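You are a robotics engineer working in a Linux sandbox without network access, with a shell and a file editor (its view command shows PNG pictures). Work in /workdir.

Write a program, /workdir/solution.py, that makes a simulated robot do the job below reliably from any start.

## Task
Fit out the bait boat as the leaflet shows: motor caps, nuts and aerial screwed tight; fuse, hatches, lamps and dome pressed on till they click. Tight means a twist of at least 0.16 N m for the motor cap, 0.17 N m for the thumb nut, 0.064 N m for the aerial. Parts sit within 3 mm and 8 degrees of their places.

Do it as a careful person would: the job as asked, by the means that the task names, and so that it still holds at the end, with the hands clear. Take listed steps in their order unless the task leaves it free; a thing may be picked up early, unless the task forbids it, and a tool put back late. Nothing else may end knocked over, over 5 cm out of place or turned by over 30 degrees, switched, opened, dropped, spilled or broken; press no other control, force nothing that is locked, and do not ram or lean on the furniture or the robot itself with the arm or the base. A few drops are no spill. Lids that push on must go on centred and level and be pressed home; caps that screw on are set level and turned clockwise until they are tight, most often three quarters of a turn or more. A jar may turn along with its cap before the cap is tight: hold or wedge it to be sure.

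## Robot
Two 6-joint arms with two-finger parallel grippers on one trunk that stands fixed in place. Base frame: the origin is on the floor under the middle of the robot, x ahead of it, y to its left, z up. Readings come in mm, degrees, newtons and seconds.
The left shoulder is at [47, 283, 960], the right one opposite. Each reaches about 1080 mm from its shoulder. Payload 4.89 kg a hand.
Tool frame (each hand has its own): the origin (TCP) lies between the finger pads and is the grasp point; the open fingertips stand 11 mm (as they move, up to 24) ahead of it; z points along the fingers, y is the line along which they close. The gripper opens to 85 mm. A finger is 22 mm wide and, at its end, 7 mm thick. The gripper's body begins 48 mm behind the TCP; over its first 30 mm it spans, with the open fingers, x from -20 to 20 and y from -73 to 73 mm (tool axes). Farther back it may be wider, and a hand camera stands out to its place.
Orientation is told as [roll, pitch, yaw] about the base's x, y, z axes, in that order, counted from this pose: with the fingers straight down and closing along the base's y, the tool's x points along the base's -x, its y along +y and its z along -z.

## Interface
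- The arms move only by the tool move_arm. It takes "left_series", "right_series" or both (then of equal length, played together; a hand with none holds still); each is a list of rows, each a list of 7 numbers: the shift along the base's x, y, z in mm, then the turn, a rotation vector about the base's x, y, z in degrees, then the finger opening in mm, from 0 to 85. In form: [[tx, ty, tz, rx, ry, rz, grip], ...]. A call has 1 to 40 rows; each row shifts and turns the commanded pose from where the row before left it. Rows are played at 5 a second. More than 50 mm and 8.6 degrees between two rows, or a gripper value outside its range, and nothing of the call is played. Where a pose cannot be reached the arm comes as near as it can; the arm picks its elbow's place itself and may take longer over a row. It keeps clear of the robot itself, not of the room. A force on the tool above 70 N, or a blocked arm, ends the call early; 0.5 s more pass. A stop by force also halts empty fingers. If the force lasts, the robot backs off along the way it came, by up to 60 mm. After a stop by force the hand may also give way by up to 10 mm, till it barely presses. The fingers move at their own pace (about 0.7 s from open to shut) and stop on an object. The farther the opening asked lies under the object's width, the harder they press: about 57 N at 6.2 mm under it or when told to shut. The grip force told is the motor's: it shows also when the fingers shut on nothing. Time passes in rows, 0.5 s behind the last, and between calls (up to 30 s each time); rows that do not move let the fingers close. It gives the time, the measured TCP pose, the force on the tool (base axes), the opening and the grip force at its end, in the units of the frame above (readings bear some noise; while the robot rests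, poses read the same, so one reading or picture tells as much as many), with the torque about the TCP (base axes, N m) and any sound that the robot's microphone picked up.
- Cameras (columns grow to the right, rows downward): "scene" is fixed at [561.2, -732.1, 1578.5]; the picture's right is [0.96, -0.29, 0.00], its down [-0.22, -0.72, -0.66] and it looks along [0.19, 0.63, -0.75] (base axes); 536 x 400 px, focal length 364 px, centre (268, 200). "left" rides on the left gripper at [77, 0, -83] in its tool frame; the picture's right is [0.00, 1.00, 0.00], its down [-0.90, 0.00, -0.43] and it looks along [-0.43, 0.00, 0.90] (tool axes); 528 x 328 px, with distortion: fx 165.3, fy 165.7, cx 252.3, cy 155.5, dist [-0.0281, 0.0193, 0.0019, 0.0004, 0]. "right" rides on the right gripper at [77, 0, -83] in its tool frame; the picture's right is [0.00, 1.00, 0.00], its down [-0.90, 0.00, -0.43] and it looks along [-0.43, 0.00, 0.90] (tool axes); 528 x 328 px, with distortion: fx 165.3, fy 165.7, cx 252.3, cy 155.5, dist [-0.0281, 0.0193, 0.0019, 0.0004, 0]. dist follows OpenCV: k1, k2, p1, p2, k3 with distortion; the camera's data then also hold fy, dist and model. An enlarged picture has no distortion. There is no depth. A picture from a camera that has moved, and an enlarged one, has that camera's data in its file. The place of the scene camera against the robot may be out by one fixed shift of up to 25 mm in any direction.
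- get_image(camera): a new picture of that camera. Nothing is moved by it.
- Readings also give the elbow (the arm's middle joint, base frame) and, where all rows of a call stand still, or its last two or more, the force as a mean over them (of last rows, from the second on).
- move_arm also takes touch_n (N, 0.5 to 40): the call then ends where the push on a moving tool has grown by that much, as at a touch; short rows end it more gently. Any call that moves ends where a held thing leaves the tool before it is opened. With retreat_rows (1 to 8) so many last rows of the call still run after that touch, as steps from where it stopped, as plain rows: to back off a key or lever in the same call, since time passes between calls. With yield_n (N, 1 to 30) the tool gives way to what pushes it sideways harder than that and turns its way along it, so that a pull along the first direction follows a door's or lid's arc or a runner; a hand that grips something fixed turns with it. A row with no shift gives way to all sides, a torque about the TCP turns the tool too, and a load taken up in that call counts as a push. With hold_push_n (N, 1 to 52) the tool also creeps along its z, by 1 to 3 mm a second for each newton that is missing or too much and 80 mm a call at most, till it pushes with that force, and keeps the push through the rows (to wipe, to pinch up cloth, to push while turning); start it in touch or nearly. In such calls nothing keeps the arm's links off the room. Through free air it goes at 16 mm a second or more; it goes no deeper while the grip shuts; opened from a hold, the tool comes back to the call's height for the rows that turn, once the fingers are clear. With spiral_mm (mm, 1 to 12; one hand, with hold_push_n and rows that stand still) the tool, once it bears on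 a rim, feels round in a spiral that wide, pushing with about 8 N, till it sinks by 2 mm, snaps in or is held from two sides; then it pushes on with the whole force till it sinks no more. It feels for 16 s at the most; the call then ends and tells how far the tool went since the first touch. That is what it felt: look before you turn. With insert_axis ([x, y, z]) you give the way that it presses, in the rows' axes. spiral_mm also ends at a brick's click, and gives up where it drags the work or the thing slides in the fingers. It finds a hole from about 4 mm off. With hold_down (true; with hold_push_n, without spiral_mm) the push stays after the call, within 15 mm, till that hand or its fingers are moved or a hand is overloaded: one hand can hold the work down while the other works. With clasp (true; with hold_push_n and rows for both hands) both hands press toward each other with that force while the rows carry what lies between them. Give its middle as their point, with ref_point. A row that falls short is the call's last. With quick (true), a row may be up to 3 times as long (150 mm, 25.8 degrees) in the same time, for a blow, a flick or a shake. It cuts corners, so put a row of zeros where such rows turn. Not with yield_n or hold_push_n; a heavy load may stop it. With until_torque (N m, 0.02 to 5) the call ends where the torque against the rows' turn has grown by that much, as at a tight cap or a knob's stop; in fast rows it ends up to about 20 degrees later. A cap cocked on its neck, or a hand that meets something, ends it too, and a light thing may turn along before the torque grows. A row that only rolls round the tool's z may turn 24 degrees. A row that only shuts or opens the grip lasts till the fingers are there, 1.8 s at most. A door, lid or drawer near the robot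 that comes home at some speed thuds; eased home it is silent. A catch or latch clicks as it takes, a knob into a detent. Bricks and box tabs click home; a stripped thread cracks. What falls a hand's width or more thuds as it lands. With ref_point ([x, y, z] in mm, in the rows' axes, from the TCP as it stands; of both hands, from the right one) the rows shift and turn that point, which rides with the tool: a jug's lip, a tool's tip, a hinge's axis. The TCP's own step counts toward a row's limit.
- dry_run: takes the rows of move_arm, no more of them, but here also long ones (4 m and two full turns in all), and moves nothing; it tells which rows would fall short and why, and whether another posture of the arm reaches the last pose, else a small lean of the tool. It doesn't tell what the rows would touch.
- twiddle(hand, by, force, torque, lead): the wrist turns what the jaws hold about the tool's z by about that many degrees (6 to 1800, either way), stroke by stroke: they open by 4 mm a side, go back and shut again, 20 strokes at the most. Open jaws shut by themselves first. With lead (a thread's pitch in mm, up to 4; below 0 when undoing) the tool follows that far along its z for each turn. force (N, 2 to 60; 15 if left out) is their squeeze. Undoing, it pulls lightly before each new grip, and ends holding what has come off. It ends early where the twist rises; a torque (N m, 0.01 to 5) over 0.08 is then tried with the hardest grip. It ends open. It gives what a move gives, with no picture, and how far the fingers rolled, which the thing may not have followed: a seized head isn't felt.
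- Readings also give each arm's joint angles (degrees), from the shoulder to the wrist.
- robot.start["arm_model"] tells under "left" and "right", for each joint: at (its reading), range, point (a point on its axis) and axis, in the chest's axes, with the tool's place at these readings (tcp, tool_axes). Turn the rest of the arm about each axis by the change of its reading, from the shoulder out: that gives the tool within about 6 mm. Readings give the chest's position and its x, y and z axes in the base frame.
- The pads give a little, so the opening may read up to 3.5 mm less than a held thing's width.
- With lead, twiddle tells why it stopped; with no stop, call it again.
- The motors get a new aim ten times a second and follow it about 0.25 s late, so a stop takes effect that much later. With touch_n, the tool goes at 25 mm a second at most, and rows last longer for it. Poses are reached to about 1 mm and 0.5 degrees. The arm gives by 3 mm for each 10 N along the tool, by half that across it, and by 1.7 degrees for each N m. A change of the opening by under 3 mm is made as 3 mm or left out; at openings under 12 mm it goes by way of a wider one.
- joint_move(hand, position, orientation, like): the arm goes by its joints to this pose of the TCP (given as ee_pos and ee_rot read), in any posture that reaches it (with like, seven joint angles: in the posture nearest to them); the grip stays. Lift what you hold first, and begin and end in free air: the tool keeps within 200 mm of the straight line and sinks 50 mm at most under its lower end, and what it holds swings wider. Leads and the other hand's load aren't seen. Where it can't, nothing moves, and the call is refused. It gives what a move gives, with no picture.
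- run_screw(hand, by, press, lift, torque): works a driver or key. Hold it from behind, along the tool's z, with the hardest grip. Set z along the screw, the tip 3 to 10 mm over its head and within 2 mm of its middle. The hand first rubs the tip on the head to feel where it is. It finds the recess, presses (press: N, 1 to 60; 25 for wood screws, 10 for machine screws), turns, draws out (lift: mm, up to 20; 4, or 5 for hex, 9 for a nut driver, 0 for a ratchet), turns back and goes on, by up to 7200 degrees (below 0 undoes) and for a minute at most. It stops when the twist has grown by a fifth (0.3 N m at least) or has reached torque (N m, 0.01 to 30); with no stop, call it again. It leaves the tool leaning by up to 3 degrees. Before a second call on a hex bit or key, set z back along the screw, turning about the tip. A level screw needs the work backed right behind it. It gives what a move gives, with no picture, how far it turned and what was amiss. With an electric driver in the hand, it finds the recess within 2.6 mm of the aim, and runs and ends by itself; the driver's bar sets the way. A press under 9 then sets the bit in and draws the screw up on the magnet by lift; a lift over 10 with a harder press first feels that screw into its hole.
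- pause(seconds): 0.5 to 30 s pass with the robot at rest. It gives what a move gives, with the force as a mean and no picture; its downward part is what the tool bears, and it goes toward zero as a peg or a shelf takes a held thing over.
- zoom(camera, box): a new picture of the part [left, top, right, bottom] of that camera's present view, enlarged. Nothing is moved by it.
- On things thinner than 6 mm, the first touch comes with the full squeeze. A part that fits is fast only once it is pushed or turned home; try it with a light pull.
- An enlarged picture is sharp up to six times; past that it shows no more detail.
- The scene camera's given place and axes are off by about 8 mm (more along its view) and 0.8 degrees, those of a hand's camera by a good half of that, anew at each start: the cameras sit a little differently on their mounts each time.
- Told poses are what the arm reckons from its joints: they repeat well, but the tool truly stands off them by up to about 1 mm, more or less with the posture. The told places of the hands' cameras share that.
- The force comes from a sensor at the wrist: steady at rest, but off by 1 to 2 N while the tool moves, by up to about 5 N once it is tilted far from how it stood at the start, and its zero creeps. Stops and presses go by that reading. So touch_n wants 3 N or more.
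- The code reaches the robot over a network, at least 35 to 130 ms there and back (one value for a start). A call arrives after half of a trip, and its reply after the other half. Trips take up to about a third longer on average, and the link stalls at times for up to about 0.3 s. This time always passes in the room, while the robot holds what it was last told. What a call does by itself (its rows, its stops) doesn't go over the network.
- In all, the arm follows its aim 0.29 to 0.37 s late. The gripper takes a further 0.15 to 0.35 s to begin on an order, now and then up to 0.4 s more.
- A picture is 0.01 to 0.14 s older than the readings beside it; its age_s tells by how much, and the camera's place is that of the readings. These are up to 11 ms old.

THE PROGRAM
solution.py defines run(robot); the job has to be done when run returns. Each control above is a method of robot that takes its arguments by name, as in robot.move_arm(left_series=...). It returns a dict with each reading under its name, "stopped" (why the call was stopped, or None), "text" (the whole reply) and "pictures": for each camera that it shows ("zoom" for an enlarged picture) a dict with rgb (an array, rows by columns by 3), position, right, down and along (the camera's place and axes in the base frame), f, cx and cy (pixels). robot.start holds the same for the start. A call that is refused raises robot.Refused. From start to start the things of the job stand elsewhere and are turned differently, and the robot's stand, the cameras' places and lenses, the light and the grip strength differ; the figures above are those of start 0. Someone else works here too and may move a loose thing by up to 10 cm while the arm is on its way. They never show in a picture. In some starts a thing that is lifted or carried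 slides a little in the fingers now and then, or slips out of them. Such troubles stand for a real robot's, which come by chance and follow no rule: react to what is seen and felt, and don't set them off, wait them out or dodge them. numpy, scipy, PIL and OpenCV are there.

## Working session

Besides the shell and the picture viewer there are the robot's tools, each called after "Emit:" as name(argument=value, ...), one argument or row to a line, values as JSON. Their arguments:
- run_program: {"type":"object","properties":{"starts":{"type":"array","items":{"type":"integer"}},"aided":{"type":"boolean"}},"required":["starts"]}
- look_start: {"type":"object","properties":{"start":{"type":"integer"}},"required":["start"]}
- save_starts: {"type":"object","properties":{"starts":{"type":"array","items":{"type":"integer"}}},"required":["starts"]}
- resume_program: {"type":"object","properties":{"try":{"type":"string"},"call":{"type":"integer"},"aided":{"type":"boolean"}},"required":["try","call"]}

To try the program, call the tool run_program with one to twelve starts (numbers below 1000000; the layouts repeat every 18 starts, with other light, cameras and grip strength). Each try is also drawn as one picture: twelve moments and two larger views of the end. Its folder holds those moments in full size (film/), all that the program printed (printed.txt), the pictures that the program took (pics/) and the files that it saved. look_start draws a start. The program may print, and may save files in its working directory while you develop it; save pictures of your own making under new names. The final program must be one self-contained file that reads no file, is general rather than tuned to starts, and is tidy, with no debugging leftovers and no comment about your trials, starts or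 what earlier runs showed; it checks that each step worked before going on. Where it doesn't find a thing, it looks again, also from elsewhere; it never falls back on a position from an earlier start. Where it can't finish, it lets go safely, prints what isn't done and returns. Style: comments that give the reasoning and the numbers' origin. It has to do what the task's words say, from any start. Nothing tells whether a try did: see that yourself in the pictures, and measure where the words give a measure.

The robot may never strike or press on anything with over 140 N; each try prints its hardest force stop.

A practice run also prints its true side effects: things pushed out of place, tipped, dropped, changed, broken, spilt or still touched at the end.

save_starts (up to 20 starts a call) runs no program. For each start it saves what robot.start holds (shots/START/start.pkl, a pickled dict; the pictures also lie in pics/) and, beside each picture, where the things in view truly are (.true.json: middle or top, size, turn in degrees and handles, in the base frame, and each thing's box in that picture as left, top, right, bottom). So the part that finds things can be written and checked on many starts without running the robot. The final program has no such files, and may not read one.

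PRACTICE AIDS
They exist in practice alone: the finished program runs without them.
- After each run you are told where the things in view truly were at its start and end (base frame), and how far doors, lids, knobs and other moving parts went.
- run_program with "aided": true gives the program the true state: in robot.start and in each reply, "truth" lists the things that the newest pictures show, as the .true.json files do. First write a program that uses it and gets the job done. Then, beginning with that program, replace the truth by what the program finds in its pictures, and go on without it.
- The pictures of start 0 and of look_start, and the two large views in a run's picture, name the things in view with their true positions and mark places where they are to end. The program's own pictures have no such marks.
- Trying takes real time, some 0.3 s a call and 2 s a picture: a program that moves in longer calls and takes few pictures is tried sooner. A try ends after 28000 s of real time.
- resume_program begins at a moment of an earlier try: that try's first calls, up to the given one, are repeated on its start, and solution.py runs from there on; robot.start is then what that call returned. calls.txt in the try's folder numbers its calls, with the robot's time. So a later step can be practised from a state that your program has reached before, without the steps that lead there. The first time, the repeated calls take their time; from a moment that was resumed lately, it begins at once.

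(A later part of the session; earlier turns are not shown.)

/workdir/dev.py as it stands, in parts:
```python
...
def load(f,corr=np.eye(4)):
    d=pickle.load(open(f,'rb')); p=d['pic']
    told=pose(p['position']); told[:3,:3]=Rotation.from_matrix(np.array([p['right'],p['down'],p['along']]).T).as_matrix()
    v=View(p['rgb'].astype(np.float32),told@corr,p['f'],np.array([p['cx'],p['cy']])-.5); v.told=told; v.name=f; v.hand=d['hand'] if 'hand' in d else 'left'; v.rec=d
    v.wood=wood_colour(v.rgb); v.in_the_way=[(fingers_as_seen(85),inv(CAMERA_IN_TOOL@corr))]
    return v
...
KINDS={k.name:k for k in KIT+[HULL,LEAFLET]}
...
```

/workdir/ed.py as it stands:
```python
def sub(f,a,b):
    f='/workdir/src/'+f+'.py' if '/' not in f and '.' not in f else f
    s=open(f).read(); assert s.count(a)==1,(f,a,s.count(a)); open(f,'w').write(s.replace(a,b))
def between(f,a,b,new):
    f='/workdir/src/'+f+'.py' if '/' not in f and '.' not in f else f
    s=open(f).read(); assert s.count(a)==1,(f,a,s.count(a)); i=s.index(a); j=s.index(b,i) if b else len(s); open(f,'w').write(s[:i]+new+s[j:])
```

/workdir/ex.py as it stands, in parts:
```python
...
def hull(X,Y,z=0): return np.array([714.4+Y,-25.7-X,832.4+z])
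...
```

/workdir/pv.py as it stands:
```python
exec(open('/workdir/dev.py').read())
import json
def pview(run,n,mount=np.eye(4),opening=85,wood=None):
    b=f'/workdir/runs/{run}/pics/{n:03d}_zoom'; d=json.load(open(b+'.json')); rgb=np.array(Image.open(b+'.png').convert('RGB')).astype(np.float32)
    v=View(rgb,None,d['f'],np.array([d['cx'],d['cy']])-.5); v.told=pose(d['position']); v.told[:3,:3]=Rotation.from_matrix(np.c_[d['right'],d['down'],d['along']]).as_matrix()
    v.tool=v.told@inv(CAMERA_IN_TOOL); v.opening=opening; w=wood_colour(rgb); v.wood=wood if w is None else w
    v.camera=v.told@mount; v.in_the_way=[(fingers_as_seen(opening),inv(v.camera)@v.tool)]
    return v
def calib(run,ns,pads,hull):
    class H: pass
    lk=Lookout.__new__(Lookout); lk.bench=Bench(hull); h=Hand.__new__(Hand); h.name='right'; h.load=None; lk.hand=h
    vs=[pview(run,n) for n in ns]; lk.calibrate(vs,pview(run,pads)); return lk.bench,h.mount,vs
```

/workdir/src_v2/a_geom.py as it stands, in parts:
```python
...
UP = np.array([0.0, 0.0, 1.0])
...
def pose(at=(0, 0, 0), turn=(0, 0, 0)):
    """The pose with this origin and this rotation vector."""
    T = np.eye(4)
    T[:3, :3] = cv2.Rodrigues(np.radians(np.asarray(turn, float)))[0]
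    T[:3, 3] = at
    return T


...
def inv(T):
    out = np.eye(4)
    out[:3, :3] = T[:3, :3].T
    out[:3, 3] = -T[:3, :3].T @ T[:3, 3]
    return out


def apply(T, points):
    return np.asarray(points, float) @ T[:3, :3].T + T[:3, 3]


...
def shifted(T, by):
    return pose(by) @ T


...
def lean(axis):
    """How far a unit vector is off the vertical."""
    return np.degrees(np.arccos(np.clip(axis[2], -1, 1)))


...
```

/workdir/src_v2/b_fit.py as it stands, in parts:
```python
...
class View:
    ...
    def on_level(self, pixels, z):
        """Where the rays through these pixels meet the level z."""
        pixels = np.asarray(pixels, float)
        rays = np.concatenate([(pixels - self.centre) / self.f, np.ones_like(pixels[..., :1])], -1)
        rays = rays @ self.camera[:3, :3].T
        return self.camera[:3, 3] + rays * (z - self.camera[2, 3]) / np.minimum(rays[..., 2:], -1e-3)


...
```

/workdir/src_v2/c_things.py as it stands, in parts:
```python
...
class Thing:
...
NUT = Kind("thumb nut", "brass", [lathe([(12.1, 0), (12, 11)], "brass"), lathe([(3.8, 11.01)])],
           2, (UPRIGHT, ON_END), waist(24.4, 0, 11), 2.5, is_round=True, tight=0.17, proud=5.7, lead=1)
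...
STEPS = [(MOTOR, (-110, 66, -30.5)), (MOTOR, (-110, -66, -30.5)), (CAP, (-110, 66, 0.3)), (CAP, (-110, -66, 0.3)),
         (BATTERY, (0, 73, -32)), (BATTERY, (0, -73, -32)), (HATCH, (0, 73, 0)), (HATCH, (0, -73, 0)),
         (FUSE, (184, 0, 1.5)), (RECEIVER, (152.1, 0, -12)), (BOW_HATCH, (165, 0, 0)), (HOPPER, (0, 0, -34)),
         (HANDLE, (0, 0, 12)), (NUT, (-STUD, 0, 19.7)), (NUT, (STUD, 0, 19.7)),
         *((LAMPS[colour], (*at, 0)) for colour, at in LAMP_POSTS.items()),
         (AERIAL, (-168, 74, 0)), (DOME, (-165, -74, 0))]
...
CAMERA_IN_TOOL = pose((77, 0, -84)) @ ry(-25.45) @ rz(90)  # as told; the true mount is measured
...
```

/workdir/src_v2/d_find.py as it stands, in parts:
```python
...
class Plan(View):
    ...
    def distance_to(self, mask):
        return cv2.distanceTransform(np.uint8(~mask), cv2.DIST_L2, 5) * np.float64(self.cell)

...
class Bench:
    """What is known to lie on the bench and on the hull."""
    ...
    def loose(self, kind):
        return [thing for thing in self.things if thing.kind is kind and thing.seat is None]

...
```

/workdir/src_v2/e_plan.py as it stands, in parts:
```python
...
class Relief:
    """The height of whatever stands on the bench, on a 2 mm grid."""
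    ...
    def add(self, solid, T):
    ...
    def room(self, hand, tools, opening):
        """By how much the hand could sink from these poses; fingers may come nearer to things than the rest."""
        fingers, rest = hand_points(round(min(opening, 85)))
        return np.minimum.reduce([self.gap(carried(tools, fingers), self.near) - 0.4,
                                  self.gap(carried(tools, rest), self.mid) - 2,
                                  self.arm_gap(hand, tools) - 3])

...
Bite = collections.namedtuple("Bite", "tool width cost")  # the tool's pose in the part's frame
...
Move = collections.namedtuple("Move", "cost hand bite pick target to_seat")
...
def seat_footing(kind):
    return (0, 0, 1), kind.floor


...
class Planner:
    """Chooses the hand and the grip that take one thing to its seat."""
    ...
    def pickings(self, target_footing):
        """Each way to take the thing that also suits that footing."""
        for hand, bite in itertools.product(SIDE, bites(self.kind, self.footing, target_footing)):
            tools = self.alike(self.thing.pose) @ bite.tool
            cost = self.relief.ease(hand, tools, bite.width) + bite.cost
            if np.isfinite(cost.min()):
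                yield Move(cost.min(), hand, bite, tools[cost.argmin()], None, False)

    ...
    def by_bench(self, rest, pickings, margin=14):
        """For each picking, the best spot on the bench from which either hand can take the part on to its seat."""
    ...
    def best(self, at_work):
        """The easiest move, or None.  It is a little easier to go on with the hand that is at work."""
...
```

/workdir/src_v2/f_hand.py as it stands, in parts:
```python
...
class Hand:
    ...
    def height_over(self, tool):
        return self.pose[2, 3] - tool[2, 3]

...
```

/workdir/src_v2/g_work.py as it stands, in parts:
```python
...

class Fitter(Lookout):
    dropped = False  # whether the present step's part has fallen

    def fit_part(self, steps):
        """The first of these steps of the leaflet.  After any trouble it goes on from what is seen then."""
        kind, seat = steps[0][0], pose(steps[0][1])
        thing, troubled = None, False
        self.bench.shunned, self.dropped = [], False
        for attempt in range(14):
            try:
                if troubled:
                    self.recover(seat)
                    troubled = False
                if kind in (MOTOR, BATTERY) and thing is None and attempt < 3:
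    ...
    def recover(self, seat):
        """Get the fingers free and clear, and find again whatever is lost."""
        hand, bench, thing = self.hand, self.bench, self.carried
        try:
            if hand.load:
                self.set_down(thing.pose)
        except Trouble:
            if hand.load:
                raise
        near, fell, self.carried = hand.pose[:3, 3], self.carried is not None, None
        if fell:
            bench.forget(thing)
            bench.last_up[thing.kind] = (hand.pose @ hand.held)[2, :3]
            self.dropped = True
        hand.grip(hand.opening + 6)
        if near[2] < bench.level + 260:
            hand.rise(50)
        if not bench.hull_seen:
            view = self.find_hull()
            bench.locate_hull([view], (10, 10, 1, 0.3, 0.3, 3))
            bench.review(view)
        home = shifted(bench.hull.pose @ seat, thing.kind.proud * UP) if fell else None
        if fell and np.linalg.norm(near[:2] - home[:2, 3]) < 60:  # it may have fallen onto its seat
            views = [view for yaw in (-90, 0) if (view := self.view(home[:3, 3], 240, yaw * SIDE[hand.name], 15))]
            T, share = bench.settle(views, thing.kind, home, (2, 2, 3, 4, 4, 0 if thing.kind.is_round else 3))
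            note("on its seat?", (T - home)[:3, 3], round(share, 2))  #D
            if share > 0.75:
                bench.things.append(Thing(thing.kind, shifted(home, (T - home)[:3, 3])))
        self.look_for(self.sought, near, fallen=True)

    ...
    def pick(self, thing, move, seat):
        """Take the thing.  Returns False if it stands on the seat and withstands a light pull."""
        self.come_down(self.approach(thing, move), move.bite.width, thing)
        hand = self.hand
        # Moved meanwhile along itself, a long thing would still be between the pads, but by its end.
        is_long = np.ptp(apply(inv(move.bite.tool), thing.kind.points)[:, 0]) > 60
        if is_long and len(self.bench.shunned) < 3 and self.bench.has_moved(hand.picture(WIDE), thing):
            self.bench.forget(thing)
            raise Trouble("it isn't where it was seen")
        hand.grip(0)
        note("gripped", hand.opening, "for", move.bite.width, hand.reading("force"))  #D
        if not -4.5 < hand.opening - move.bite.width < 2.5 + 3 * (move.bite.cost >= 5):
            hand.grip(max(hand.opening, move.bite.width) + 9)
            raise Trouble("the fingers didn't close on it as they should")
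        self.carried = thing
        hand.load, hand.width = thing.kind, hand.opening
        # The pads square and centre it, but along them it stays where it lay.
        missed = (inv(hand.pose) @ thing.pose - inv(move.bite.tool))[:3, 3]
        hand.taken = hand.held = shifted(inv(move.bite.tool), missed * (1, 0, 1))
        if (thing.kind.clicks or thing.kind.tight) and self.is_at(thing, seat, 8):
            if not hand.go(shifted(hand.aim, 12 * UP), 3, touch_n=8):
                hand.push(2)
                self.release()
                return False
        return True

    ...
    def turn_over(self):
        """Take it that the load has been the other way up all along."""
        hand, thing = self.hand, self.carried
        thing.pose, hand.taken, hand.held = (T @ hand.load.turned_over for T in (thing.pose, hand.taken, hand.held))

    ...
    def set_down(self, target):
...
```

View /workdir/v/a.png

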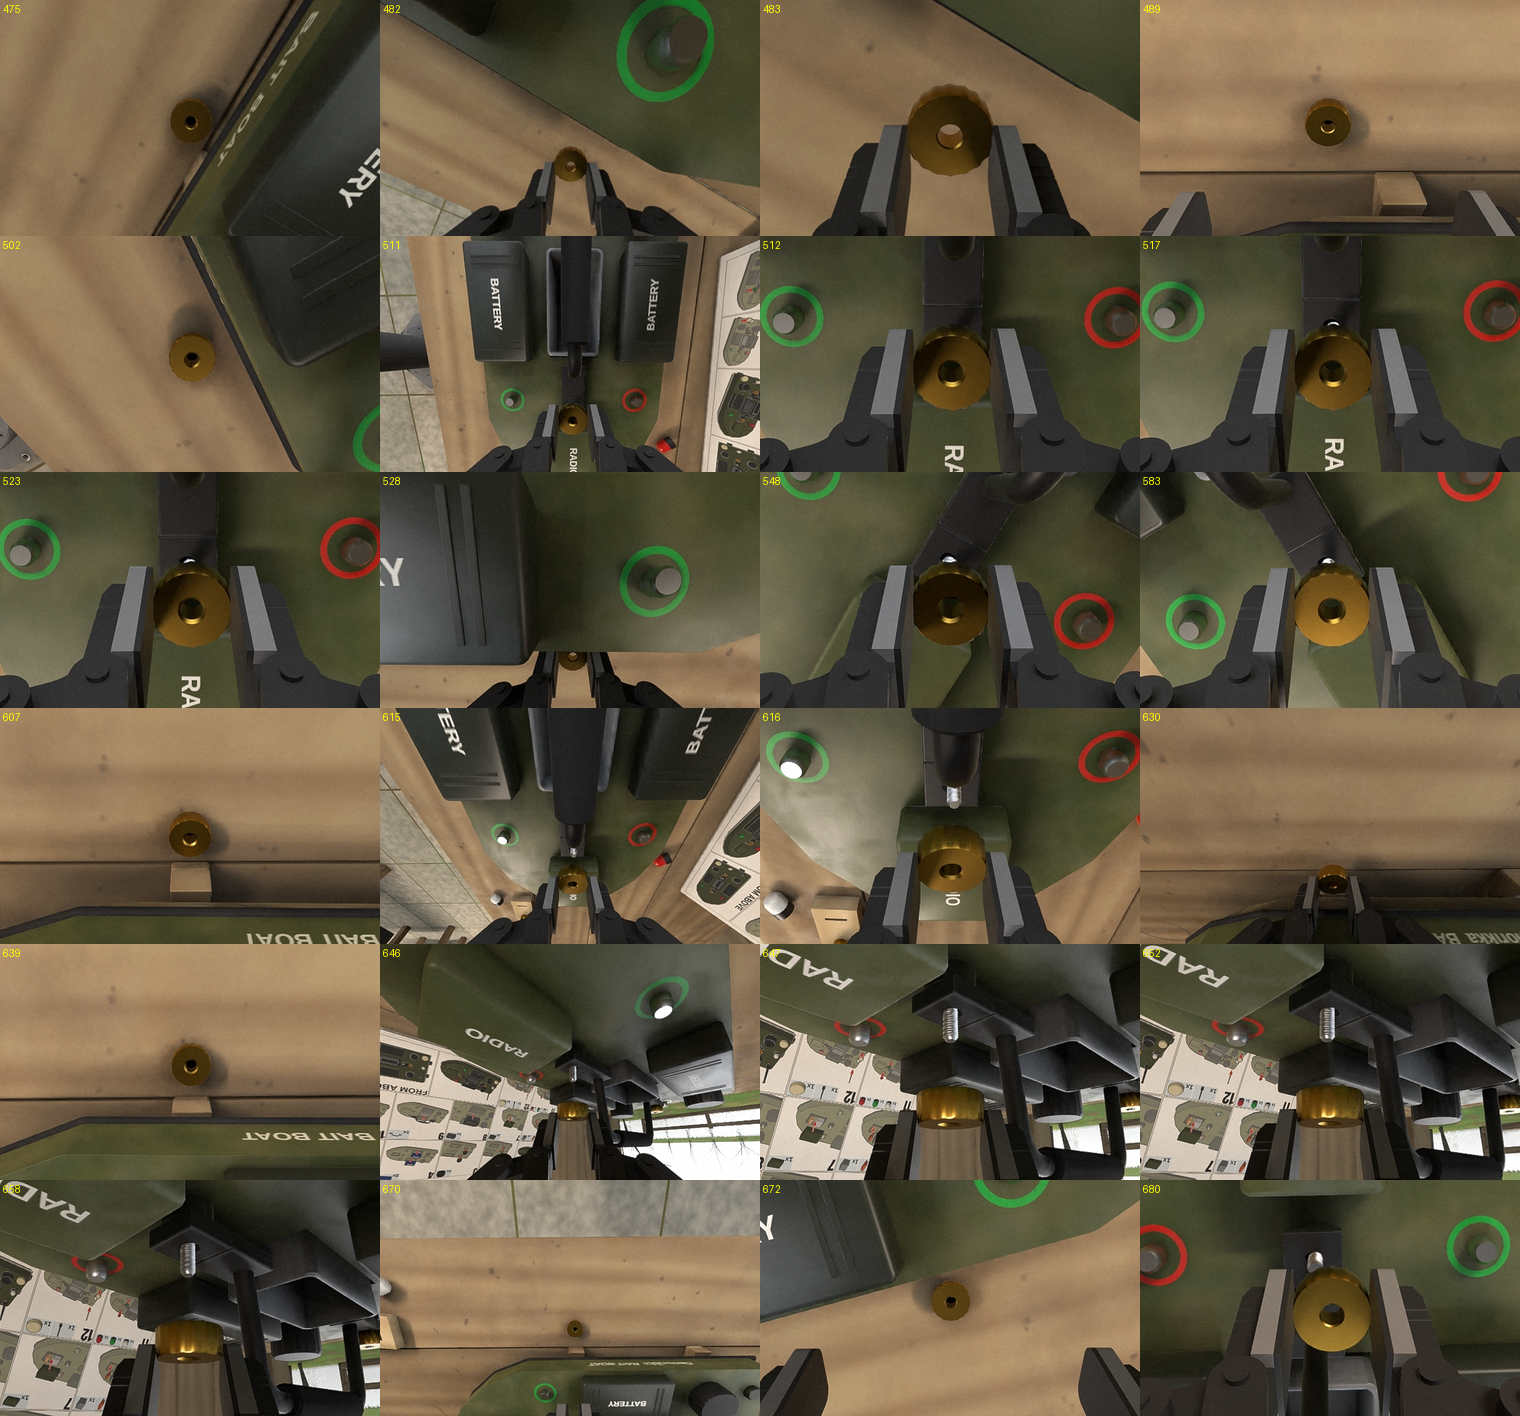

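```bash
cd /workdir; cat src/e_plan.py
```

```text
# ----------------------------------------------------------------------------------------------
# Planning: where the hand has room, how to take a part, and by which way it gets to its seat.
# ----------------------------------------------------------------------------------------------
def widened(heights, cells):
    return cv2.dilate(heights, cv2.getStructuringElement(cv2.MORPH_ELLIPSE, (2 * cells + 1, 2 * cells + 1)))


class Relief:
    """The height of whatever stands on the bench, on a 2 mm grid."""

    CELL = 2.0

    def __init__(self, bench, but=None, snug=False):
        self.level, self.shunned = bench.level, bench.shunned
        self.corner = bench.hull.pose[:2, 3] - [600, 900]
        self.height = np.full((600, 900), bench.level, np.float32)
        for thing in bench.things:
            for solid in thing.kind.solids:
                if thing is not but and not solid.flat:
                    self.add(solid, thing.pose)
        # The same with everything 2, 4 and 10 mm wider: for the fingers, the rest of the hand, and travel.
        self.near, self.mid, self.wide = (widened(self.height, cells - snug) for cells in (1, 2, 5))
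        # The lowest place for the arm's axes: its wrist and forearm are 39 mm in radius, 54 at the corners.
        coarse = np.max([self.height[i::3, j::3] for i in range(3) for j in range(3)], 0)
        ball = [widened(coarse, cells) + np.sqrt(57 ** 2 - (6 * cells - 9) ** 2) for cells in (3, 5, 7, 9)]
        self.for_arm = np.max(ball, 0).repeat(3, 0).repeat(3, 1)

    def cells(self, points):
        cells = np.round((points[..., :2] - self.corner) / self.CELL).astype(int)
        return np.moveaxis(np.clip(cells, 0, np.array(self.height.shape) - 1), -1, 0)

    def add(self, solid, T):
        i, j = self.cells(apply(T, solid.points))
        window = np.s_[i.min():i.max() + 1, j.min():j.max() + 1]
        spots = np.moveaxis(np.mgrid[window], 0, -1) * self.CELL + self.corner
        planes = solid.planes @ inv(T)
        rise = np.where(np.abs(planes[:, 2]) < 1e-3, 1e-3, planes[:, 2])
        z = -(spots @ planes[:, :2].T + planes[:, 3]) / rise
        top, bottom = z[..., rise > 0].min(-1), z[..., rise < 0].max(-1)
        self.height[window] = np.maximum(self.height[window], np.where(top >= bottom, top, 0))

    def gap(self, points, heights):
        """The least height of the points over the relief, for each set of points."""
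        i, j = self.cells(points)
        return (points[..., 2] - heights[i, j]).min(-1)

    def arm_gap(self, hand, tools):
        return self.gap(Posture(hand, tools).bones, self.for_arm)

    def room(self, hand, tools, opening):
        """By how much the hand could sink from these poses; fingers may come nearer to things than the rest."""
        fingers, rest = hand_points(round(min(opening, 85)))
        return np.minimum.reduce([self.gap(carried(tools, fingers), self.near) - 0.4,
                                  self.gap(carried(tools, rest), self.mid) - 2,
                                  self.arm_gap(hand, tools) - 3])

    def headroom(self, hand, tools, points):
        """The room for travel, which stays 60 mm over the bench in case something was moved there unseen."""
        spots = carried(tools, points)
        return min(self.gap(spots, self.wide).min(), spots[..., 2].min() - self.level - 60,
                   self.arm_gap(hand, tools).min() - 10)

    def ease(self, hand, tools, width, stroke=0):
        """What it costs to hold that width at each tool pose and turn it by a stroke; infinite if it can't be."""
        cost = np.full(len(tools), np.inf)
        posture = Posture(hand, tools)
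        can = posture.reaches(6)
        strokes = [(turn, width + 9) for turn in range(0, stroke + 1, 15) if stroke]
        for turn, opening in [(0, width + 5), (0, width), *strokes]:
            if can.any():
                turned = tools[can] @ rz(turn)
                can[can] = Posture(hand, turned).easy & (self.room(hand, turned, opening) >= 0)
        if can.any():
            leaning = np.degrees(np.arccos(np.clip(-tools[can, 2, 2], -1, 1)))
            cost[can] = ((leaning / 25) ** 2 + leaning / 30 + np.maximum(30 - posture.spare[can], 0) / 20
                         + np.maximum(np.abs(posture.roll[can]) - 120, 0) / 100
                         + sum(price * (self.room(hand, tools[can], width + extra) < 0)
                               for extra, price in ((9, 3), (16, 0.7), (26, 0.3)))
                         + 0.7 * (self.gap(carried(tools[can], hand_points(round(width))[1]), self.wide) < 8))
        for name, T in self.shunned:
            same_way = (tools[:, :3, :3] * T[:3, :3]).sum((1, 2)) > 1 + 2 * np.cos(np.radians(20))
            cost += 4 * ((name == hand) & same_way & (np.linalg.norm(tools[:, :2, 3] - T[:2, 3], axis=1) < 50))
        return cost

    def widest(self, hand, tool, width, extras):
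        """The first of these openings beyond the width for which the fingers have room at the pose, or None."""
        return next((width + extra for extra in extras if self.room(hand, tool[None], width + extra)[0] >= -1), None)


Bite = collections.namedtuple("Bite", "tool width cost")  # the tool's pose in the part's frame
# pick is the tool's pose and target the part's; with no bite, the part is slid there.
Move = collections.namedtuple("Move", "cost hand bite pick target to_seat")


def footing(kind, T):
    """For a part that rests at T: its upward direction, and the lowest level that the pads may reach along it."""
    up = T[2, :3].round(3)
    return tuple(up), round((kind.points @ up).min() + 1.5, 1)


def seat_footing(kind):
    return (0, 0, 1), kind.floor


def is_overhung(kind, pinch, up):
    """Whether the part itself is in the way of fingers that come down on either side of this box."""
    axis, middle, size = pinch
    away = kind.skin - middle
    beside = np.abs(away[:, axis]) - size[axis] / 2
    in_line = np.abs(away @ np.cross(np.eye(3)[axis], up)) < 11
    return ((beside > 2.5) & (beside < 20) & in_line & (away @ up > 0)).any()


@functools.lru_cache(None)
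def bites(kind, *footings):
    """The ways to take the part from the first of these footings that suit them all: within 60 degrees of
    straight down, and as deep as they allow."""
    found = []
    ups = np.array([up for up, _ in footings], float)
    pinches = [pinch for pinch in kind.pinches if not is_overhung(kind, pinch, ups[0])]
    for (axis, middle, size), angle in itertools.product(pinches, range(0, 360, 15)):
        closing, width = np.eye(3)[axis], size[axis]
        along = pose(turn=angle * closing)[:3, :3] @ np.eye(3)[axis - 1]
        across = np.cross(closing, along)
        if np.abs(ups @ closing).max() > 0.4 or (ups @ along).max() > -0.45:
            continue
        offsets = np.arange(-40, 40.1, 0.5) + across @ middle
        tips = offsets[:, None] * across + (closing @ middle) * closing
        # The part may enter 34 mm between the pads; a thin rod goes on between the links.
        within = np.abs(kind.skin @ across - offsets[:, None]) < 21
        depths = np.where(within, kind.skin @ along, np.inf).min(1) + (34 if kind.size[axis] > 20 else 74)
        for up, (_, floor) in zip(ups, footings):
            corner = 11 * abs(across @ up) + (width / 2 + 7) * abs(closing @ up)
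            depths = np.minimum(depths, (tips @ up - corner - floor) / -(along @ up))
        steps = [[0] if k == axis else (np.arange(round(size[k])) + 0.5) - round(size[k]) / 2 for k in range(3)]
        face = np.array(list(itertools.product(*steps))) + middle  # one point to the square millimetre
        behind = depths[:, None] - face @ along
        # A pad is 22 by 37 mm, but it holds only with what lies 1.5 mm inside its rounded rim.
        under = (np.abs(face @ across - offsets[:, None]) < 9.5) & (behind > 1.5) & (behind < 35.5)
        area = under.sum(1)
        centres = under @ face / np.maximum(area, 1)[:, None]
        lever = np.linalg.norm(np.cross(centres - middle, ups[-1]), axis=1)
        hold = np.minimum(np.sqrt(area), 16) - 0.3 * lever - 0.05 * np.abs(centres @ across - offsets)
        k = hold.argmax()
        if np.sqrt(area[k]) > 3.5:
            tool = pose(tips[k] + (depths[k] - fingertip(width)) * along)
            tool[:3, :3] = np.c_[across, closing, along]
            found += [Bite(tool @ rz(turn), width, 0.4 * max(10 - hold[k], 0)) for turn in (0, 180)]
    return found


@functools.lru_cache(None)
def rough_bites(kind, rest_footing, draw):
    """Grips from all sides, leaning any way and off the middle, for a part that lies too close to something
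    or too far off.  The pads aren't square to it, so they only serve to move it to a better spot.

    Draw 0 is a regular set.  Further draws are scattered round it, and take the part nearer to its top.
    """
    up, floor = np.array(rest_footing[0]), rest_footing[1]
    flat = np.linalg.svd([up])[2]
    level = pose()
    level[:3, :3] = np.c_[flat[1], np.cross(unit(up), flat[1]), unit(up)]
    _, middle, size = kind.pinches[0]
    leans = [(0, 0), *itertools.product((10, 20, 28, 36), range(0, 360, 30))]
    wishes = np.array([(*leaning, turn, offset, 0.0) for leaning in leans
                       for turn in range(0, 360, 15) for offset in (0, -7, 7)])
    if draw:
        higher = max(np.abs(up) @ size / 2 - 6, 0)
        wishes += np.random.default_rng(draw).uniform((-6, -15, -7, -2, 0), (8, 15, 7, 2, higher), wishes.shape)
    found = []
    for by, toward, turn, offset, higher in wishes:
        tool = shifted(level @ rz(toward) @ ry(by) @ rz(turn - toward) @ FINGERS_DOWN, middle + higher * up)
        x, y, z = apply(inv(tool), kind.skin).T
        between = y[(np.abs(x - offset) < 21) & (z < 8)]
        width = np.ceil(np.ptp(between) / 3) * 3
        if width < 72:
            # The tips go 4 mm past that point; where the floor forbids it, they must at least come level with it.
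            tip = fingertip(width)
            tool = tool @ pose((offset, (between.min() + between.max()) / 2, 4 - tip))
            corners = apply(tool, [(x, side * (width / 2 + 7), tip) for x in (-11, 11) for side in (-1, 1)])
            short = max(floor - 0.5 - (corners @ up).min(), 0) / -(tool[:3, 2] @ up)
            askew = min(abs(width - size[axis]) for axis, _, size in kind.pinches)
            cost = 5 + askew / 3 + abs(offset) / 7 + short / 2 + higher / 8 + 8 * abs(tool[:3, 1] @ up)
            if short < 4.5:
                found.append(Bite(tool @ pose((0, 0, -short)), width, cost))
    return found


@functools.lru_cache(None)
def fingertip_poses():
    """Poses of the shut fingers, leaning any way, with the lowest part of their rounded tips on the origin.
    They lie close together, since the hand fits between tall things only within a few degrees."""
    leans = [(0, 0), *itertools.product(range(10, 43, 2), range(0, 360, 6))]
    leaning = np.array([rz(toward) @ ry(by) @ rz(-toward) for by, toward in leans])
    tools = (leaning[:, None] @ [rz(turn) @ FINGERS_DOWN for turn in range(0, 360, 8)]).reshape(-1, 4, 4)
    corners = carried(tools, np.array([(x, y, fingertip(0) - 2) for x in (-7, 7) for y in (-6, 6)]))
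    nearness = np.exp(-corners[..., 2:])
    tools[:, :3, 3] = -(nearness * corners).sum(1) / nearness.sum(1)
    return tools


class Planner:
    """Chooses the hand and the grip that take one thing to its seat."""

    def __init__(self, bench, thing, seat):
        self.bench, self.thing, self.kind = bench, thing, thing.kind
        self.relief = Relief(bench, but=thing)
        self.seats = bench.hull.pose @ seat @ self.kind.spins
        self.as_it_lies, self.footing = shifted(thing.pose, -thing.pose[:3, 3]), footing(self.kind, thing.pose)

    def alike(self, T):
        """A round part that stands on an end can be taken from any side."""
        return T @ self.kind.spins if self.kind.is_round and abs(T[2, 2]) > 0.9 else T[None]

    def at_seat(self, hand, bite):
        """The cost of each turn of the seat.  The camera should be inboard, where it sees much of the hull."""
        tools = self.seats @ bite.tool
        upright = bite.tool[2, 2] < -0.99
        cost = self.relief.ease(hand, tools, bite.width, 60 if self.kind.tight and upright else 0)
        eyes = (tools @ CAMERA_IN_TOOL)[:, :2, 3]
        return (cost + np.linalg.norm(eyes - self.bench.hull.pose[:2, 3], axis=1) / 300
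                + (2 if self.kind.tight and not upright else 0))

    def pickings(self, target_footing):
        """Each way to take the thing that also suits that footing."""
        for hand, bite in itertools.product(SIDE, bites(self.kind, self.footing, target_footing)):
            tools = self.alike(self.thing.pose) @ bite.tool
            cost = self.relief.ease(hand, tools, bite.width) + bite.cost
            if np.isfinite(cost.min()):
                yield Move(cost.min(), hand, bite, tools[cost.argmin()], None, False)

    def rough_pickings(self, draw):
        """The few easiest rough ones.  After the first draw they need only just fit, since the hand comes
        down ready to stop at a touch."""
        relief, found = Relief(self.bench, but=self.thing, snug=draw > 0), []
        choice = sorted(rough_bites(self.kind, self.footing, draw), key=lambda bite: bite.width)
        for width, group in itertools.groupby(choice, lambda bite: bite.width):
            group = list(group)
            tools = self.thing.pose @ np.array([bite.tool for bite in group])
            for hand in SIDE:
                cost = relief.ease(hand, tools, width) + [bite.cost for bite in group]
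                found += [Move(cost[k], hand, group[k], tools[k], None, False)
                          for k in np.argsort(cost)[:3] if np.isfinite(cost[k])]
        return sorted(found, key=first)[:8]

    def direct(self):
        for move in self.pickings(seat_footing(self.kind)):
            cost = move.cost + self.at_seat(move.hand, move.bite)
            if np.isfinite(cost.min()):
                yield move._replace(cost=cost.min(), target=self.seats[cost.argmin()], to_seat=True)

    def free(self, poses, margin):
        """Which of the poses on the bench leave that margin round the thing.  All between things is bench."""
        edges = ConvexHull(self.bench.extent).equations
        points = carried(poses.reshape(-1, 4, 4), self.kind.skin)
        points[..., 2] = self.bench.level
        return ((self.relief.gap(points, widened(self.relief.height, margin // 2)) > -1)
                & ((points[..., :2] @ edges[:, :2].T + edges[:, 2]).max((1, 2)) < 0)).reshape(poses.shape[:-2])

    def by_bench(self, rest, pickings, margin=14):
        """For each picking, the best spot on the bench from which either hand can take the part on to its seat."""
        if not pickings:
            return
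        spots = self.bench.hull.pose[:2, 3] + [(x, y) for x in (-190, -165, -140, -90, -30, 30, 90, 150)
                                               for y in range(-420, 421, 35)]
        poses = np.array([[self.kind.resting(rest, spot, self.bench.level, turn) for turn in range(0, 360, 30)]
                          for spot in spots])
        free = self.free(poses, margin)
        if not free.any():
            return
        lying, rest_footing = poses[free], footing(self.kind, rest)
        onward = np.full(len(lying), np.inf)
        for hand, bite in itertools.product(SIDE, bites(self.kind, rest_footing, seat_footing(self.kind))):
            seat_cost = self.at_seat(hand, bite).min() + bite.cost
            if seat_cost < onward.max():
                onward = np.minimum(onward, self.relief.ease(hand, lying @ bite.tool, bite.width) + seat_cost)
        if np.isinf(onward).all():  # then it needs room to be tipped once more
            for other in (footing(self.kind, other) for other in self.kind.rests):
                if bites(self.kind, other, seat_footing(self.kind)) and np.dot(other[0], rest_footing[0]) < 0.5:
                    for hand, bite in itertools.product(SIDE, bites(self.kind, rest_footing, other)):
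                        onward = np.minimum(onward, self.relief.ease(hand, lying @ bite.tool, bite.width) + 30)
        cost = np.full(free.shape, np.inf)
        cost[free] = onward
        if len(self.alike(rest)) > 1:
            cost[:] = cost.min(1, keepdims=True)
        # With no way on from anywhere, a spot near the seat is at least a step toward it.
        onward = np.minimum(cost[free], 50) + np.linalg.norm(lying[:, :3, 3] - self.seats[0, :3, 3], axis=1) / 500
        for move in pickings:
            cost = move.cost + self.relief.ease(move.hand, lying @ move.bite.tool, move.bite.width) + onward + 3
            if np.isfinite(cost.min()):
                yield move._replace(cost=cost.min(), target=lying[cost.argmin()])

    def slides(self):
        """Straight ways on which the shut fingertips can draw the thing by its top to where the pads can take it."""
        kind, relief = self.kind, Relief(self.bench, but=self.thing, snug=True)
        points = apply(self.thing.pose, kind.points)
        height = points[:, 2].max() - self.bench.level
        if height > 1.2 * np.ptp(points[:, :2], axis=0).min():  # it would topple
            return
        shifts = np.array([[pose(far * rz(a)[:3, 0]) for far in range(0, 301, 15)] for a in range(0, 360, 10)])
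        lying = shifts @ self.thing.pose
        free = self.free(lying, 6).cumprod(1) > 0
        ends = np.array([self.alike(T) for T in lying[free]]).reshape(-1, 4, 4)
        onward = np.full(free.shape, np.inf)
        for hand, bite in itertools.product(SIDE, bites(kind, self.footing)) if free.any() else ():
            cost = self.relief.ease(hand, ends @ bite.tool, bite.width).reshape(free.sum(), -1).min(1) + bite.cost
            onward[free] = np.minimum(onward[free], cost)
        onward = np.maximum(onward[:, 1:], onward[:, :-1])  # it may fall a little short
        tools = shifted(fingertip_poses(), (*self.thing.middle[:2], self.bench.level + height))
        for hand in SIDE:
            at_start = relief.ease(hand, tools, 0)
            for tool in tools[np.argsort(at_start)[:min(np.isfinite(at_start).sum(), 20)]]:
                cost = np.full(free.shape, np.inf)
                cost[free] = relief.ease(hand, shifts[free] @ tool, 0)
                cost = (np.maximum.accumulate(cost, 1)[:, 1:] + onward + np.arange(onward.shape[1]) / 5
                        + (self.relief.room(hand, tool[None], 0)[0] < 2))
                if np.isfinite(cost.min()):
                    yield Move(cost.min(), hand, None, tool, lying[:, 1:][cost == cost.min()][0], False)

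    def best(self, at_work):
        """The easiest move, or None.  It is a little easier to go on with the hand that is at work."""
        def rating(move):
            return move.cost + (move.hand != at_work)

        moves = list(self.direct())
        for rest in self.kind.rests:
            if abs(rest[2, 2] + 1) > 0.1 and min(map(rating, moves), default=np.inf) > 17:
                moves += self.by_bench(rest, list(self.pickings(footing(self.kind, rest))))
        for draw in range(5):
            if not moves or (draw == 0 and min(map(rating, moves)) > 22):
                moves += self.by_bench(self.as_it_lies, self.rough_pickings(draw))
        return min(moves or self.slides(), key=rating, default=None)


def way_out(bench, thing, seat, steps_before):
    """A move to a roomy spot, if the parts of those steps would leave hardly any grip on the thing."""
    def planner_among(things):
        later = copy.copy(bench)
        later.things = things + [Thing(kind, bench.hull.pose @ pose(at)) for kind, at in steps_before]
        return Planner(later, thing, seat)

    now = Planner(bench, thing, seat)
    then = planner_among([other for other in bench.things if other.seat is not None or other.kind not in KIT])
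    if any(then.pickings(now.footing)):
        return None
    pickings, left = list(now.pickings(now.footing)) + now.rough_pickings(0), then.rough_pickings(0)
    if len(left) >= np.clip(len(pickings), 1, 5):
        return None
    moves = list(planner_among(bench.things).by_bench(now.as_it_lies, pickings, margin=28))
    return min(moves or now.slides(), key=first, default=None)


def screw_grip(bench, thing, at_work):
    """The upright grip on a part on its thread that allows the longest stroke: (cost, hand, tool, width, stroke)."""
    relief, kind = Relief(bench, but=thing), thing.kind
    bite = min(bites(kind, seat_footing(kind)), key=lambda bite: bite.tool[2, 2])
    tools = thing.pose @ kind.spins @ bite.tool
    grips = []
    for hand, stroke in itertools.product(SIDE, range(30, 166, 15)):
        cost = relief.ease(hand, tools, bite.width, stroke) + 600 / stroke + 2 * (hand != at_work)
        grips.append((cost.min(), hand, tools[cost.argmin()], bite.width, stroke))
    return min(grips, key=first)


def pressing_pose(bench, hand, point, other_point=None):
    """The cost and the pose of shut fingers on a point, upright if the arm is long enough, and with the
    camera turned away from the point where the other hand presses."""
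    leans = [UPRIGHT] + [rz(a) @ ry(by) @ rz(-a) for by in (8, 16, 24) for a in range(0, 360, 45)]
    tools = np.array([pose(point) @ leaning @ rz(turn) @ FINGERS_DOWN @ pose((0, 0, -fingertip(0)))
                      for leaning in leans for turn in range(0, 360, 30)])
    cost = Relief(bench).ease(hand, shifted(tools, 8 * UP), 0)
    if other_point is not None:
        cost += tools[:, :3, 0] @ unit(other_point - point) / 4
    return cost.min(), tools[cost.argmin()]


def viewpoint(hand, target, distance, yaw, slant=5, lowest=0):
    """A tool pose in reach, no lower than that, from which the camera has the target ahead of the fingers."""
    wishes = list(itertools.product(range(-180, 180, 15), range(-30, 36, 5)))
    tools = []
    for turn, tilt in wishes:
        axes = rz(yaw + turn) @ ry(9.5 - tilt) @ FINGERS_DOWN
        sight = (axes @ ry(-9.5))[:3, 2]  # through the middle of the picture's part above the fingers
        tools.append(shifted(axes, target - distance * sight - (axes @ CAMERA_IN_TOOL)[:3, 3]))
    tools = np.array(tools)
    cost = np.array([abs(turn) / 40 + ((tilt - slant) / 12) ** 2 for turn, tilt in wishes])
    cost[~Posture(hand, tools).reaches(8) | (tools[:, 2, 3] < lowest)] = np.inf
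    return tools[cost.argmin()] if np.isfinite(cost.min()) else None
```

```bash
cd /workdir; cat > t73.py <<'EOF'
exec(open('/workdir/pv.py').read())
run='024_start21600'
B=Bench(pose((815,25,832),(0,0,-90)))
for k,at in STEPS[:14]:
    t=Thing(k,B.hull.pose@pose(at)); t.seat=pose(at); B.things.append(t)
v=pview(run,639); print('nut from picture',v.on_level((264,170),751).round())
nut=Thing(NUT,pose((*v.on_level((264,170),751)[:2],740))); B.things.append(nut)
B.extent=np.array([(560,-500),(560,500),(1000,500),(1000,-500)])
seat=pose(STEPS[14][1]); R=Relief(B,but=nut)
for n in (511,547,582,615,646):
    m=Planner(B,nut,seat).best('right')
    at_seat=m.target@m.bite.tool; back=nut.pose@m.bite.tool
    print(n,m.hand,'lean',round(lean(-m.pick[:3,2])),'camera at seat: planned',(at_seat@CAMERA_IN_TOOL)[:3,2].round(2),'real',pview(run,n).told[:3,2].round(2),
          '| put-back camera',(back@CAMERA_IN_TOOL)[:3,2].round(2),'room at pick',R.room('right',m.pick[None],25).round(),'room at put-back',R.room('right',back[None],25).round())
    B.shunned.append(('right',shifted(at_seat,34*UP)))
EOF
python3 t73.py; grep -n "dropped" src/*.py; cat runs/021_start7217/printed.txt
```

```text
nut from picture [688. -39. 751.]
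511 right lean 15 camera at seat: planned [ 0.   -0.65 -0.76] real [-0.   -0.18 -0.98] | put-back camera [ 0.65  0.   -0.76] room at pick [2.] room at put-back [2.]
547 right lean 15 camera at seat: planned [ 0.   -0.18 -0.98] real [ 0.09 -0.16 -0.98] | put-back camera [-0.18 -0.   -0.98] room at pick [2.] room at put-back [2.]
582 right lean 15 camera at seat: planned [ 0.09 -0.16 -0.98] real [-0.1  -0.16 -0.98] | put-back camera [-0.18 -0.   -0.98] room at pick [2.] room at put-back [2.]
615 right lean 15 camera at seat: planned [ 0.32  0.56 -0.76] real [-0.01 -0.65 -0.76] | put-back camera [ 0.65  0.   -0.76] room at pick [2.] room at put-back [2.]
646 right lean 15 camera at seat: planned [-0.32  0.56 -0.76] real [ 0.68  0.66 -0.33] | put-back camera [ 0.65  0.   -0.76] room at pick [2.] room at put-back [2.]
src/g_work.py:190:    dropped = False  # whether the present step's part has fallen
src/g_work.py:196:        self.bench.shunned, self.dropped = [], False
src/g_work.py:273:            self.dropped = True
src/g_work.py:397:        if self.dropped and share < 0.75:
src/g_work.py:486:            if self.dropped and hand.height_over(goal) > 12:  # then it must have landed the other way up
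motor: the motor slipped out of the fingers
motor: the motor slipped out of the fingers
motor: the fingers didn't close on it as they should
motor: it isn't where it was seen
The boat is fitted out.
```

```bash
cd /workdir; cat >> t73.py <<'EOF'
B.shunned=[]; real=pview(run,646).told[:3,2]
P=Planner(B,nut,seat)
for m in P.pickings(seat_footing(NUT)):
    tools=P.seats@m.bite.tool
    if m.hand=='right' and np.linalg.norm((tools@CAMERA_IN_TOOL)[:,:3,2]-real,axis=1).min()<.05:
        back=nut.pose@m.bite.tool
        print('bite lean',round(lean(-m.pick[:3,2])),'pick z',m.pick[:3,2].round(2),'room',R.room('right',m.pick[None],25).round(),'| put-back z',back[:3,2].round(2),'room',R.room('right',back[None],25).round(), 'room 30 mm higher',R.room('right',shifted(back,30*UP)[None],25).round())
EOF
python3 t73.py | tail -n +7
```

```text
bite lean 45 pick z [ 0.71  0.   -0.71] room [2.] | put-back z [ 0.71  0.   -0.71] room [2.] room 30 mm higher [32.]
bite lean 45 pick z [ 0.71 -0.   -0.71] room [2.] | put-back z [-0.71  0.   -0.71] room [-143.] room 30 mm higher [-113.]
```

```bash
cd /workdir; cat > e22.py <<'EOF'
from ed import *
sub('g_work','''class Fitter(Lookout):
    dropped = False  # whether the present step's part has fallen

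''','''class Fitter(Lookout):
    def __init__(self, robot):
        super().__init__(robot)
        self.dropped = set()  # the kinds of which one has fallen, and so may lie the other way up

''')
sub('g_work','self.bench.shunned, self.dropped = [], False','self.bench.shunned = []')
sub('g_work','            self.dropped = True\n','            self.dropped.add(thing.kind)\n')
sub('g_work','if self.dropped and share < 0.75:','if hand.load in self.dropped and share < 0.75:')
sub('g_work','''            if self.dropped and hand.height_over(goal) > 12:  # then it must have landed the other way up
                self.turn_over()
''','''            # The other way up, a part with a hollow stands on top of its seat.  A nut looks the same either way,
            # but then its thread doesn't take, and it slides down its stud.
            height = hand.height_over(goal)
            if (kind in self.dropped and height > 12) or (kind is NUT and height <= lowest):
                self.turn_over()
''')
sub('g_work','''        hand.taken = hand.held = shifted(inv(move.bite.tool), missed * (1, 0, 1))
''','''        hand.taken = hand.held = shifted(inv(move.bite.tool), missed * (1, 0, 1))
        thing.pose = hand.pose @ hand.taken  # with a round part's turn, so it can be put back from the same side
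''')
sub('g_work','''        try:
            if hand.load:
                self.set_down(thing.pose)
        except Trouble:
            if hand.load:
                raise
''','''        try:
            if hand.load:
                self.set_down(thing.pose)
        except Trouble:
            if hand.load:
                self.bench.shunned.append((hand.name, self.goal))
                thing.pose = Planner(bench, thing, seat).other_spot(hand.name, Bite(inv(hand.held), hand.width, 0))
                raise
''')
sub('e_plan','''    def slides(self):''','''    def other_spot(self, hand, bite):
        """Where the part, held with this bite, can be set down if the way to its old place is blocked."""
        moves = list(self.by_bench(self.as_it_lies, [Move(0, hand, bite, None, None, False)]))
        return moves[0].target if moves else self.thing.pose

    def slides(self):''')
EOF
python3 e22.py; cat > t74.py <<'EOF'
from dev import *
import time
L=pickle.load(open('layouts.pkl','rb'))
for lay in range(int(sys.argv[1]),18,2):
    found=L[lay]; B=Bench(found[0][1]); B.level=found[0][1][2,3]-92
    things=[Thing(KINDS[n],T.copy()) for n,T in found[1:]]
    pts=np.vstack([apply(t.pose,t.kind.points) for t in things]); B.extent=pts[pts[:,2]<B.level+10,:2]
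    done={k for k,_ in STEPS[:13]}
    B.things+=[t for t in things if t.kind not in done]
    for k,at in STEPS[:13]:
        t=Thing(k,B.hull.pose@pose(at)); t.seat=pose(at); B.things.append(t)
    for nut,step in zip(B.loose(NUT),(13,14)):
        nut.pose=nut.pose@NUT.turned_over; out=[]; t0=time.time()
        for _ in range(4):
            m=Planner(B,nut,pose(STEPS[step][1])).best('right')
            if m is None: out.append(None); break
            out.append((m.hand[0],round(m.cost),round(lean(-m.pick[:3,2])),m.bite and round(lean(-(m.target@m.bite.tool)[:3,2])),round(m.target[2,2]),m.to_seat))
            if len(out)==1:
                keep=nut.pose; nut.pose=m.pick@inv(m.bite.tool); spot=Planner(B,nut,pose(STEPS[step][1])).other_spot(m.hand,m.bite)
                out.append(('other',spot[:3,3].round().tolist(),round(spot[2,2]),round(float(Relief(B,but=nut).room(m.hand,(spot@m.bite.tool)[None],25)[0])))); nut.pose=keep
            nut.pose=m.target
            if m.to_seat: nut.seat=pose(STEPS[step][1]); break
        print(lay,step,out,round(time.time()-t0),flush=True)
EOF
export OMP_NUM_THREADS=1; (timeout 200 python3 t74.py 0 > o1.txt 2>&1 &); timeout 200 python3 t74.py 1 > o2.txt 2>&1; sleep 2; cat o1.txt o2.txt | sed 's/np.float64//g'
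```

```text
0 13 [('r', 31, 45, 45, 0, False), ('other', [675.0, 129.0, 752.0], -1, 1), ('r', 15, 30, 60, 1, True)] 10
0 14 [('r', 31, 45, 45, 0, False), ('other', [675.0, -151.0, 752.0], -1, 1), ('r', 15, 30, 60, 1, True)] 10
2 13 [('r', 31, 45, 45, 0, False), ('other', [576.0, 80.0, 752.0], -1, 1), ('r', 15, 30, 60, 1, True)] 8
2 14 [('r', 31, 45, 45, 0, False), ('other', [576.0, -130.0, 752.0], -1, 1), ('r', 15, 30, 60, 1, True)] 7
4 13 [('r', 31, 60, 30, 0, False), ('other', [626.0, 160.0, 752.0], -1, 1), ('l', 15, 30, 60, 1, True)] 8
4 14 [('r', 31, 45, 45, 0, False), ('other', [626.0, 20.0, 752.0], -1, 1), ('r', 15, 30, 60, 1, True)] 6
6 13 [('r', 31, 45, 45, 0, False), ('other', [526.0, 131.0, 752.0], -1, 1), ('r', 15, 30, 60, 1, True)] 7
6 14 [('r', 31, 45, 45, 0, False), ('other', [526.0, -79.0, 752.0], -1, 1), ('r', 15, 30, 60, 1, True)] 9
8 13 [('r', 45, 10, 10, -1, False), ('other', [600.0, 82.0, 752.0], -1, 1), ('r', 31, 45, 45, 0, False), ('r', 15, 30, 60, 1, True)] 12
8 14 [('r', 31, 45, 45, 0, False), ('other', [625.0, -198.0, 752.0], -1, 1), ('r', 15, 30, 60, 1, True)] 8
10 13 [('r', 31, 60, 30, 0, False), ('other', [675.0, 181.0, 751.0], -1, 1), ('l', 15, 30, 60, 1, True)] 5
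10 14 [('r', 31, 45, 45, 0, False), ('other', [675.0, -29.0, 751.0], -1, 1), ('r', 15, 30, 60, 1, True)] 5
12 13 [('r', 31, 45, 45, 0, False), ('other', [575.0, 131.0, 751.0], -1, 1), ('r', 15, 30, 60, 1, True)] 9
12 14 [('r', 31, 45, 45, 0, False), ('other', [575.0, -79.0, 751.0], -1, 1), ('r', 15, 30, 60, 1, True)] 10
14 13 [('r', 31, 45, 45, 0, False), ('other', [576.0, 29.0, 752.0], -1, 1), ('r', 15, 30, 60, 1, True)] 8
14 14 [('r', 31, 45, 45, 0, False), ('other', [576.0, -181.0, 752.0], -1, 1), ('r', 15, 30, 60, 1, True)] 9
16 13 [('r', 31, 45, 45, 0, False), ('other', [625.0, 130.0, 752.0], -1, 1), ('r', 15, 30, 60, 1, True)] 8
1 13 [('r', 31, 45, 45, 0, False), ('other', [575.0, 79.0, 752.0], -1, 1), ('r', 15, 30, 60, 1, True)] 12
1 14 [('r', 31, 45, 45, 0, False), ('other', [575.0, -166.0, 752.0], -1, 1), ('r', 15, 30, 60, 1, True)] 9
3 13 [('r', 31, 45, 45, 0, False), ('other', [626.0, 130.0, 751.0], -1, 1), ('r', 15, 30, 60, 1, True)] 9
3 14 [('r', 31, 45, 45, 0, False), ('other', [626.0, -80.0, 751.0], -1, 1), ('r', 15, 30, 60, 1, True)] 9
5 13 [('r', 31, 45, 45, 0, False), ('other', [575.0, 79.0, 752.0], -1, 1), ('r', 15, 30, 60, 1, True)] 6
5 14 [('r', 31, 45, 45, 0, False), ('other', [575.0, -131.0, 752.0], -1, 1), ('r', 15, 30, 60, 1, True)] 6
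7 13 [('r', 31, 45, 45, 0, False), ('other', [574.0, 78.0, 751.0], -1, 1), ('r', 15, 30, 60, 1, True)] 8
7 14 [('r', 31, 45, 45, 0, False), ('other', [574.0, -132.0, 751.0], -1, 1), ('r', 15, 30, 60, 1, True)] 7
9 13 [('r', 31, 45, 45, 0, False), ('other', [575.0, 181.0, 752.0], -1, 1), ('r', 15, 30, 60, 1, True)] 9
9 14 [('r', 31, 45, 45, 0, False), ('other', [575.0, -29.0, 752.0], -1, 1), ('r', 15, 30, 60, 1, True)] 9
11 13 [('r', 31, 45, 45, 0, False), ('other', [526.0, 31.0, 754.0], -1, 1), ('r', 15, 30, 60, 1, True)] 7
11 14 [('r', 31, 45, 45, 0, False), ('other', [526.0, -179.0, 754.0], -1, 1), ('r', 15, 30, 60, 1, True)] 7
13 13 [('r', 31, 45, 45, 0, False), ('other', [526.0, 129.0, 753.0], -1, 1), ('r', 15, 30, 60, 1, True)] 7
13 14 [('r', 31, 45, 45, 0, False), ('other', [526.0, -81.0, 753.0], -1, 1), ('r', 15, 30, 60, 1, True)] 8
15 13 [('r', 31, 45, 45, 0, False), ('other', [574.0, 131.0, 752.0], -1, 1), ('r', 15, 30, 60, 1, True)] 8
15 14 [('r', 31, 45, 45, 0, False), ('other', [574.0, -79.0, 752.0], -1, 1), ('r', 15, 30, 60, 1, True)] 9
17 13 [('r', 31, 45, 45, 0, False), ('other', [625.0, 79.0, 752.0], -1, 1), ('r', 15, 30, 60, 1, True)] 8
17 14 [('r', 31, 45, 45, 0, False), ('other', [625.0, -131.0, 752.0], -1, 1), ('r', 15, 30, 60, 1, True)] 10
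```

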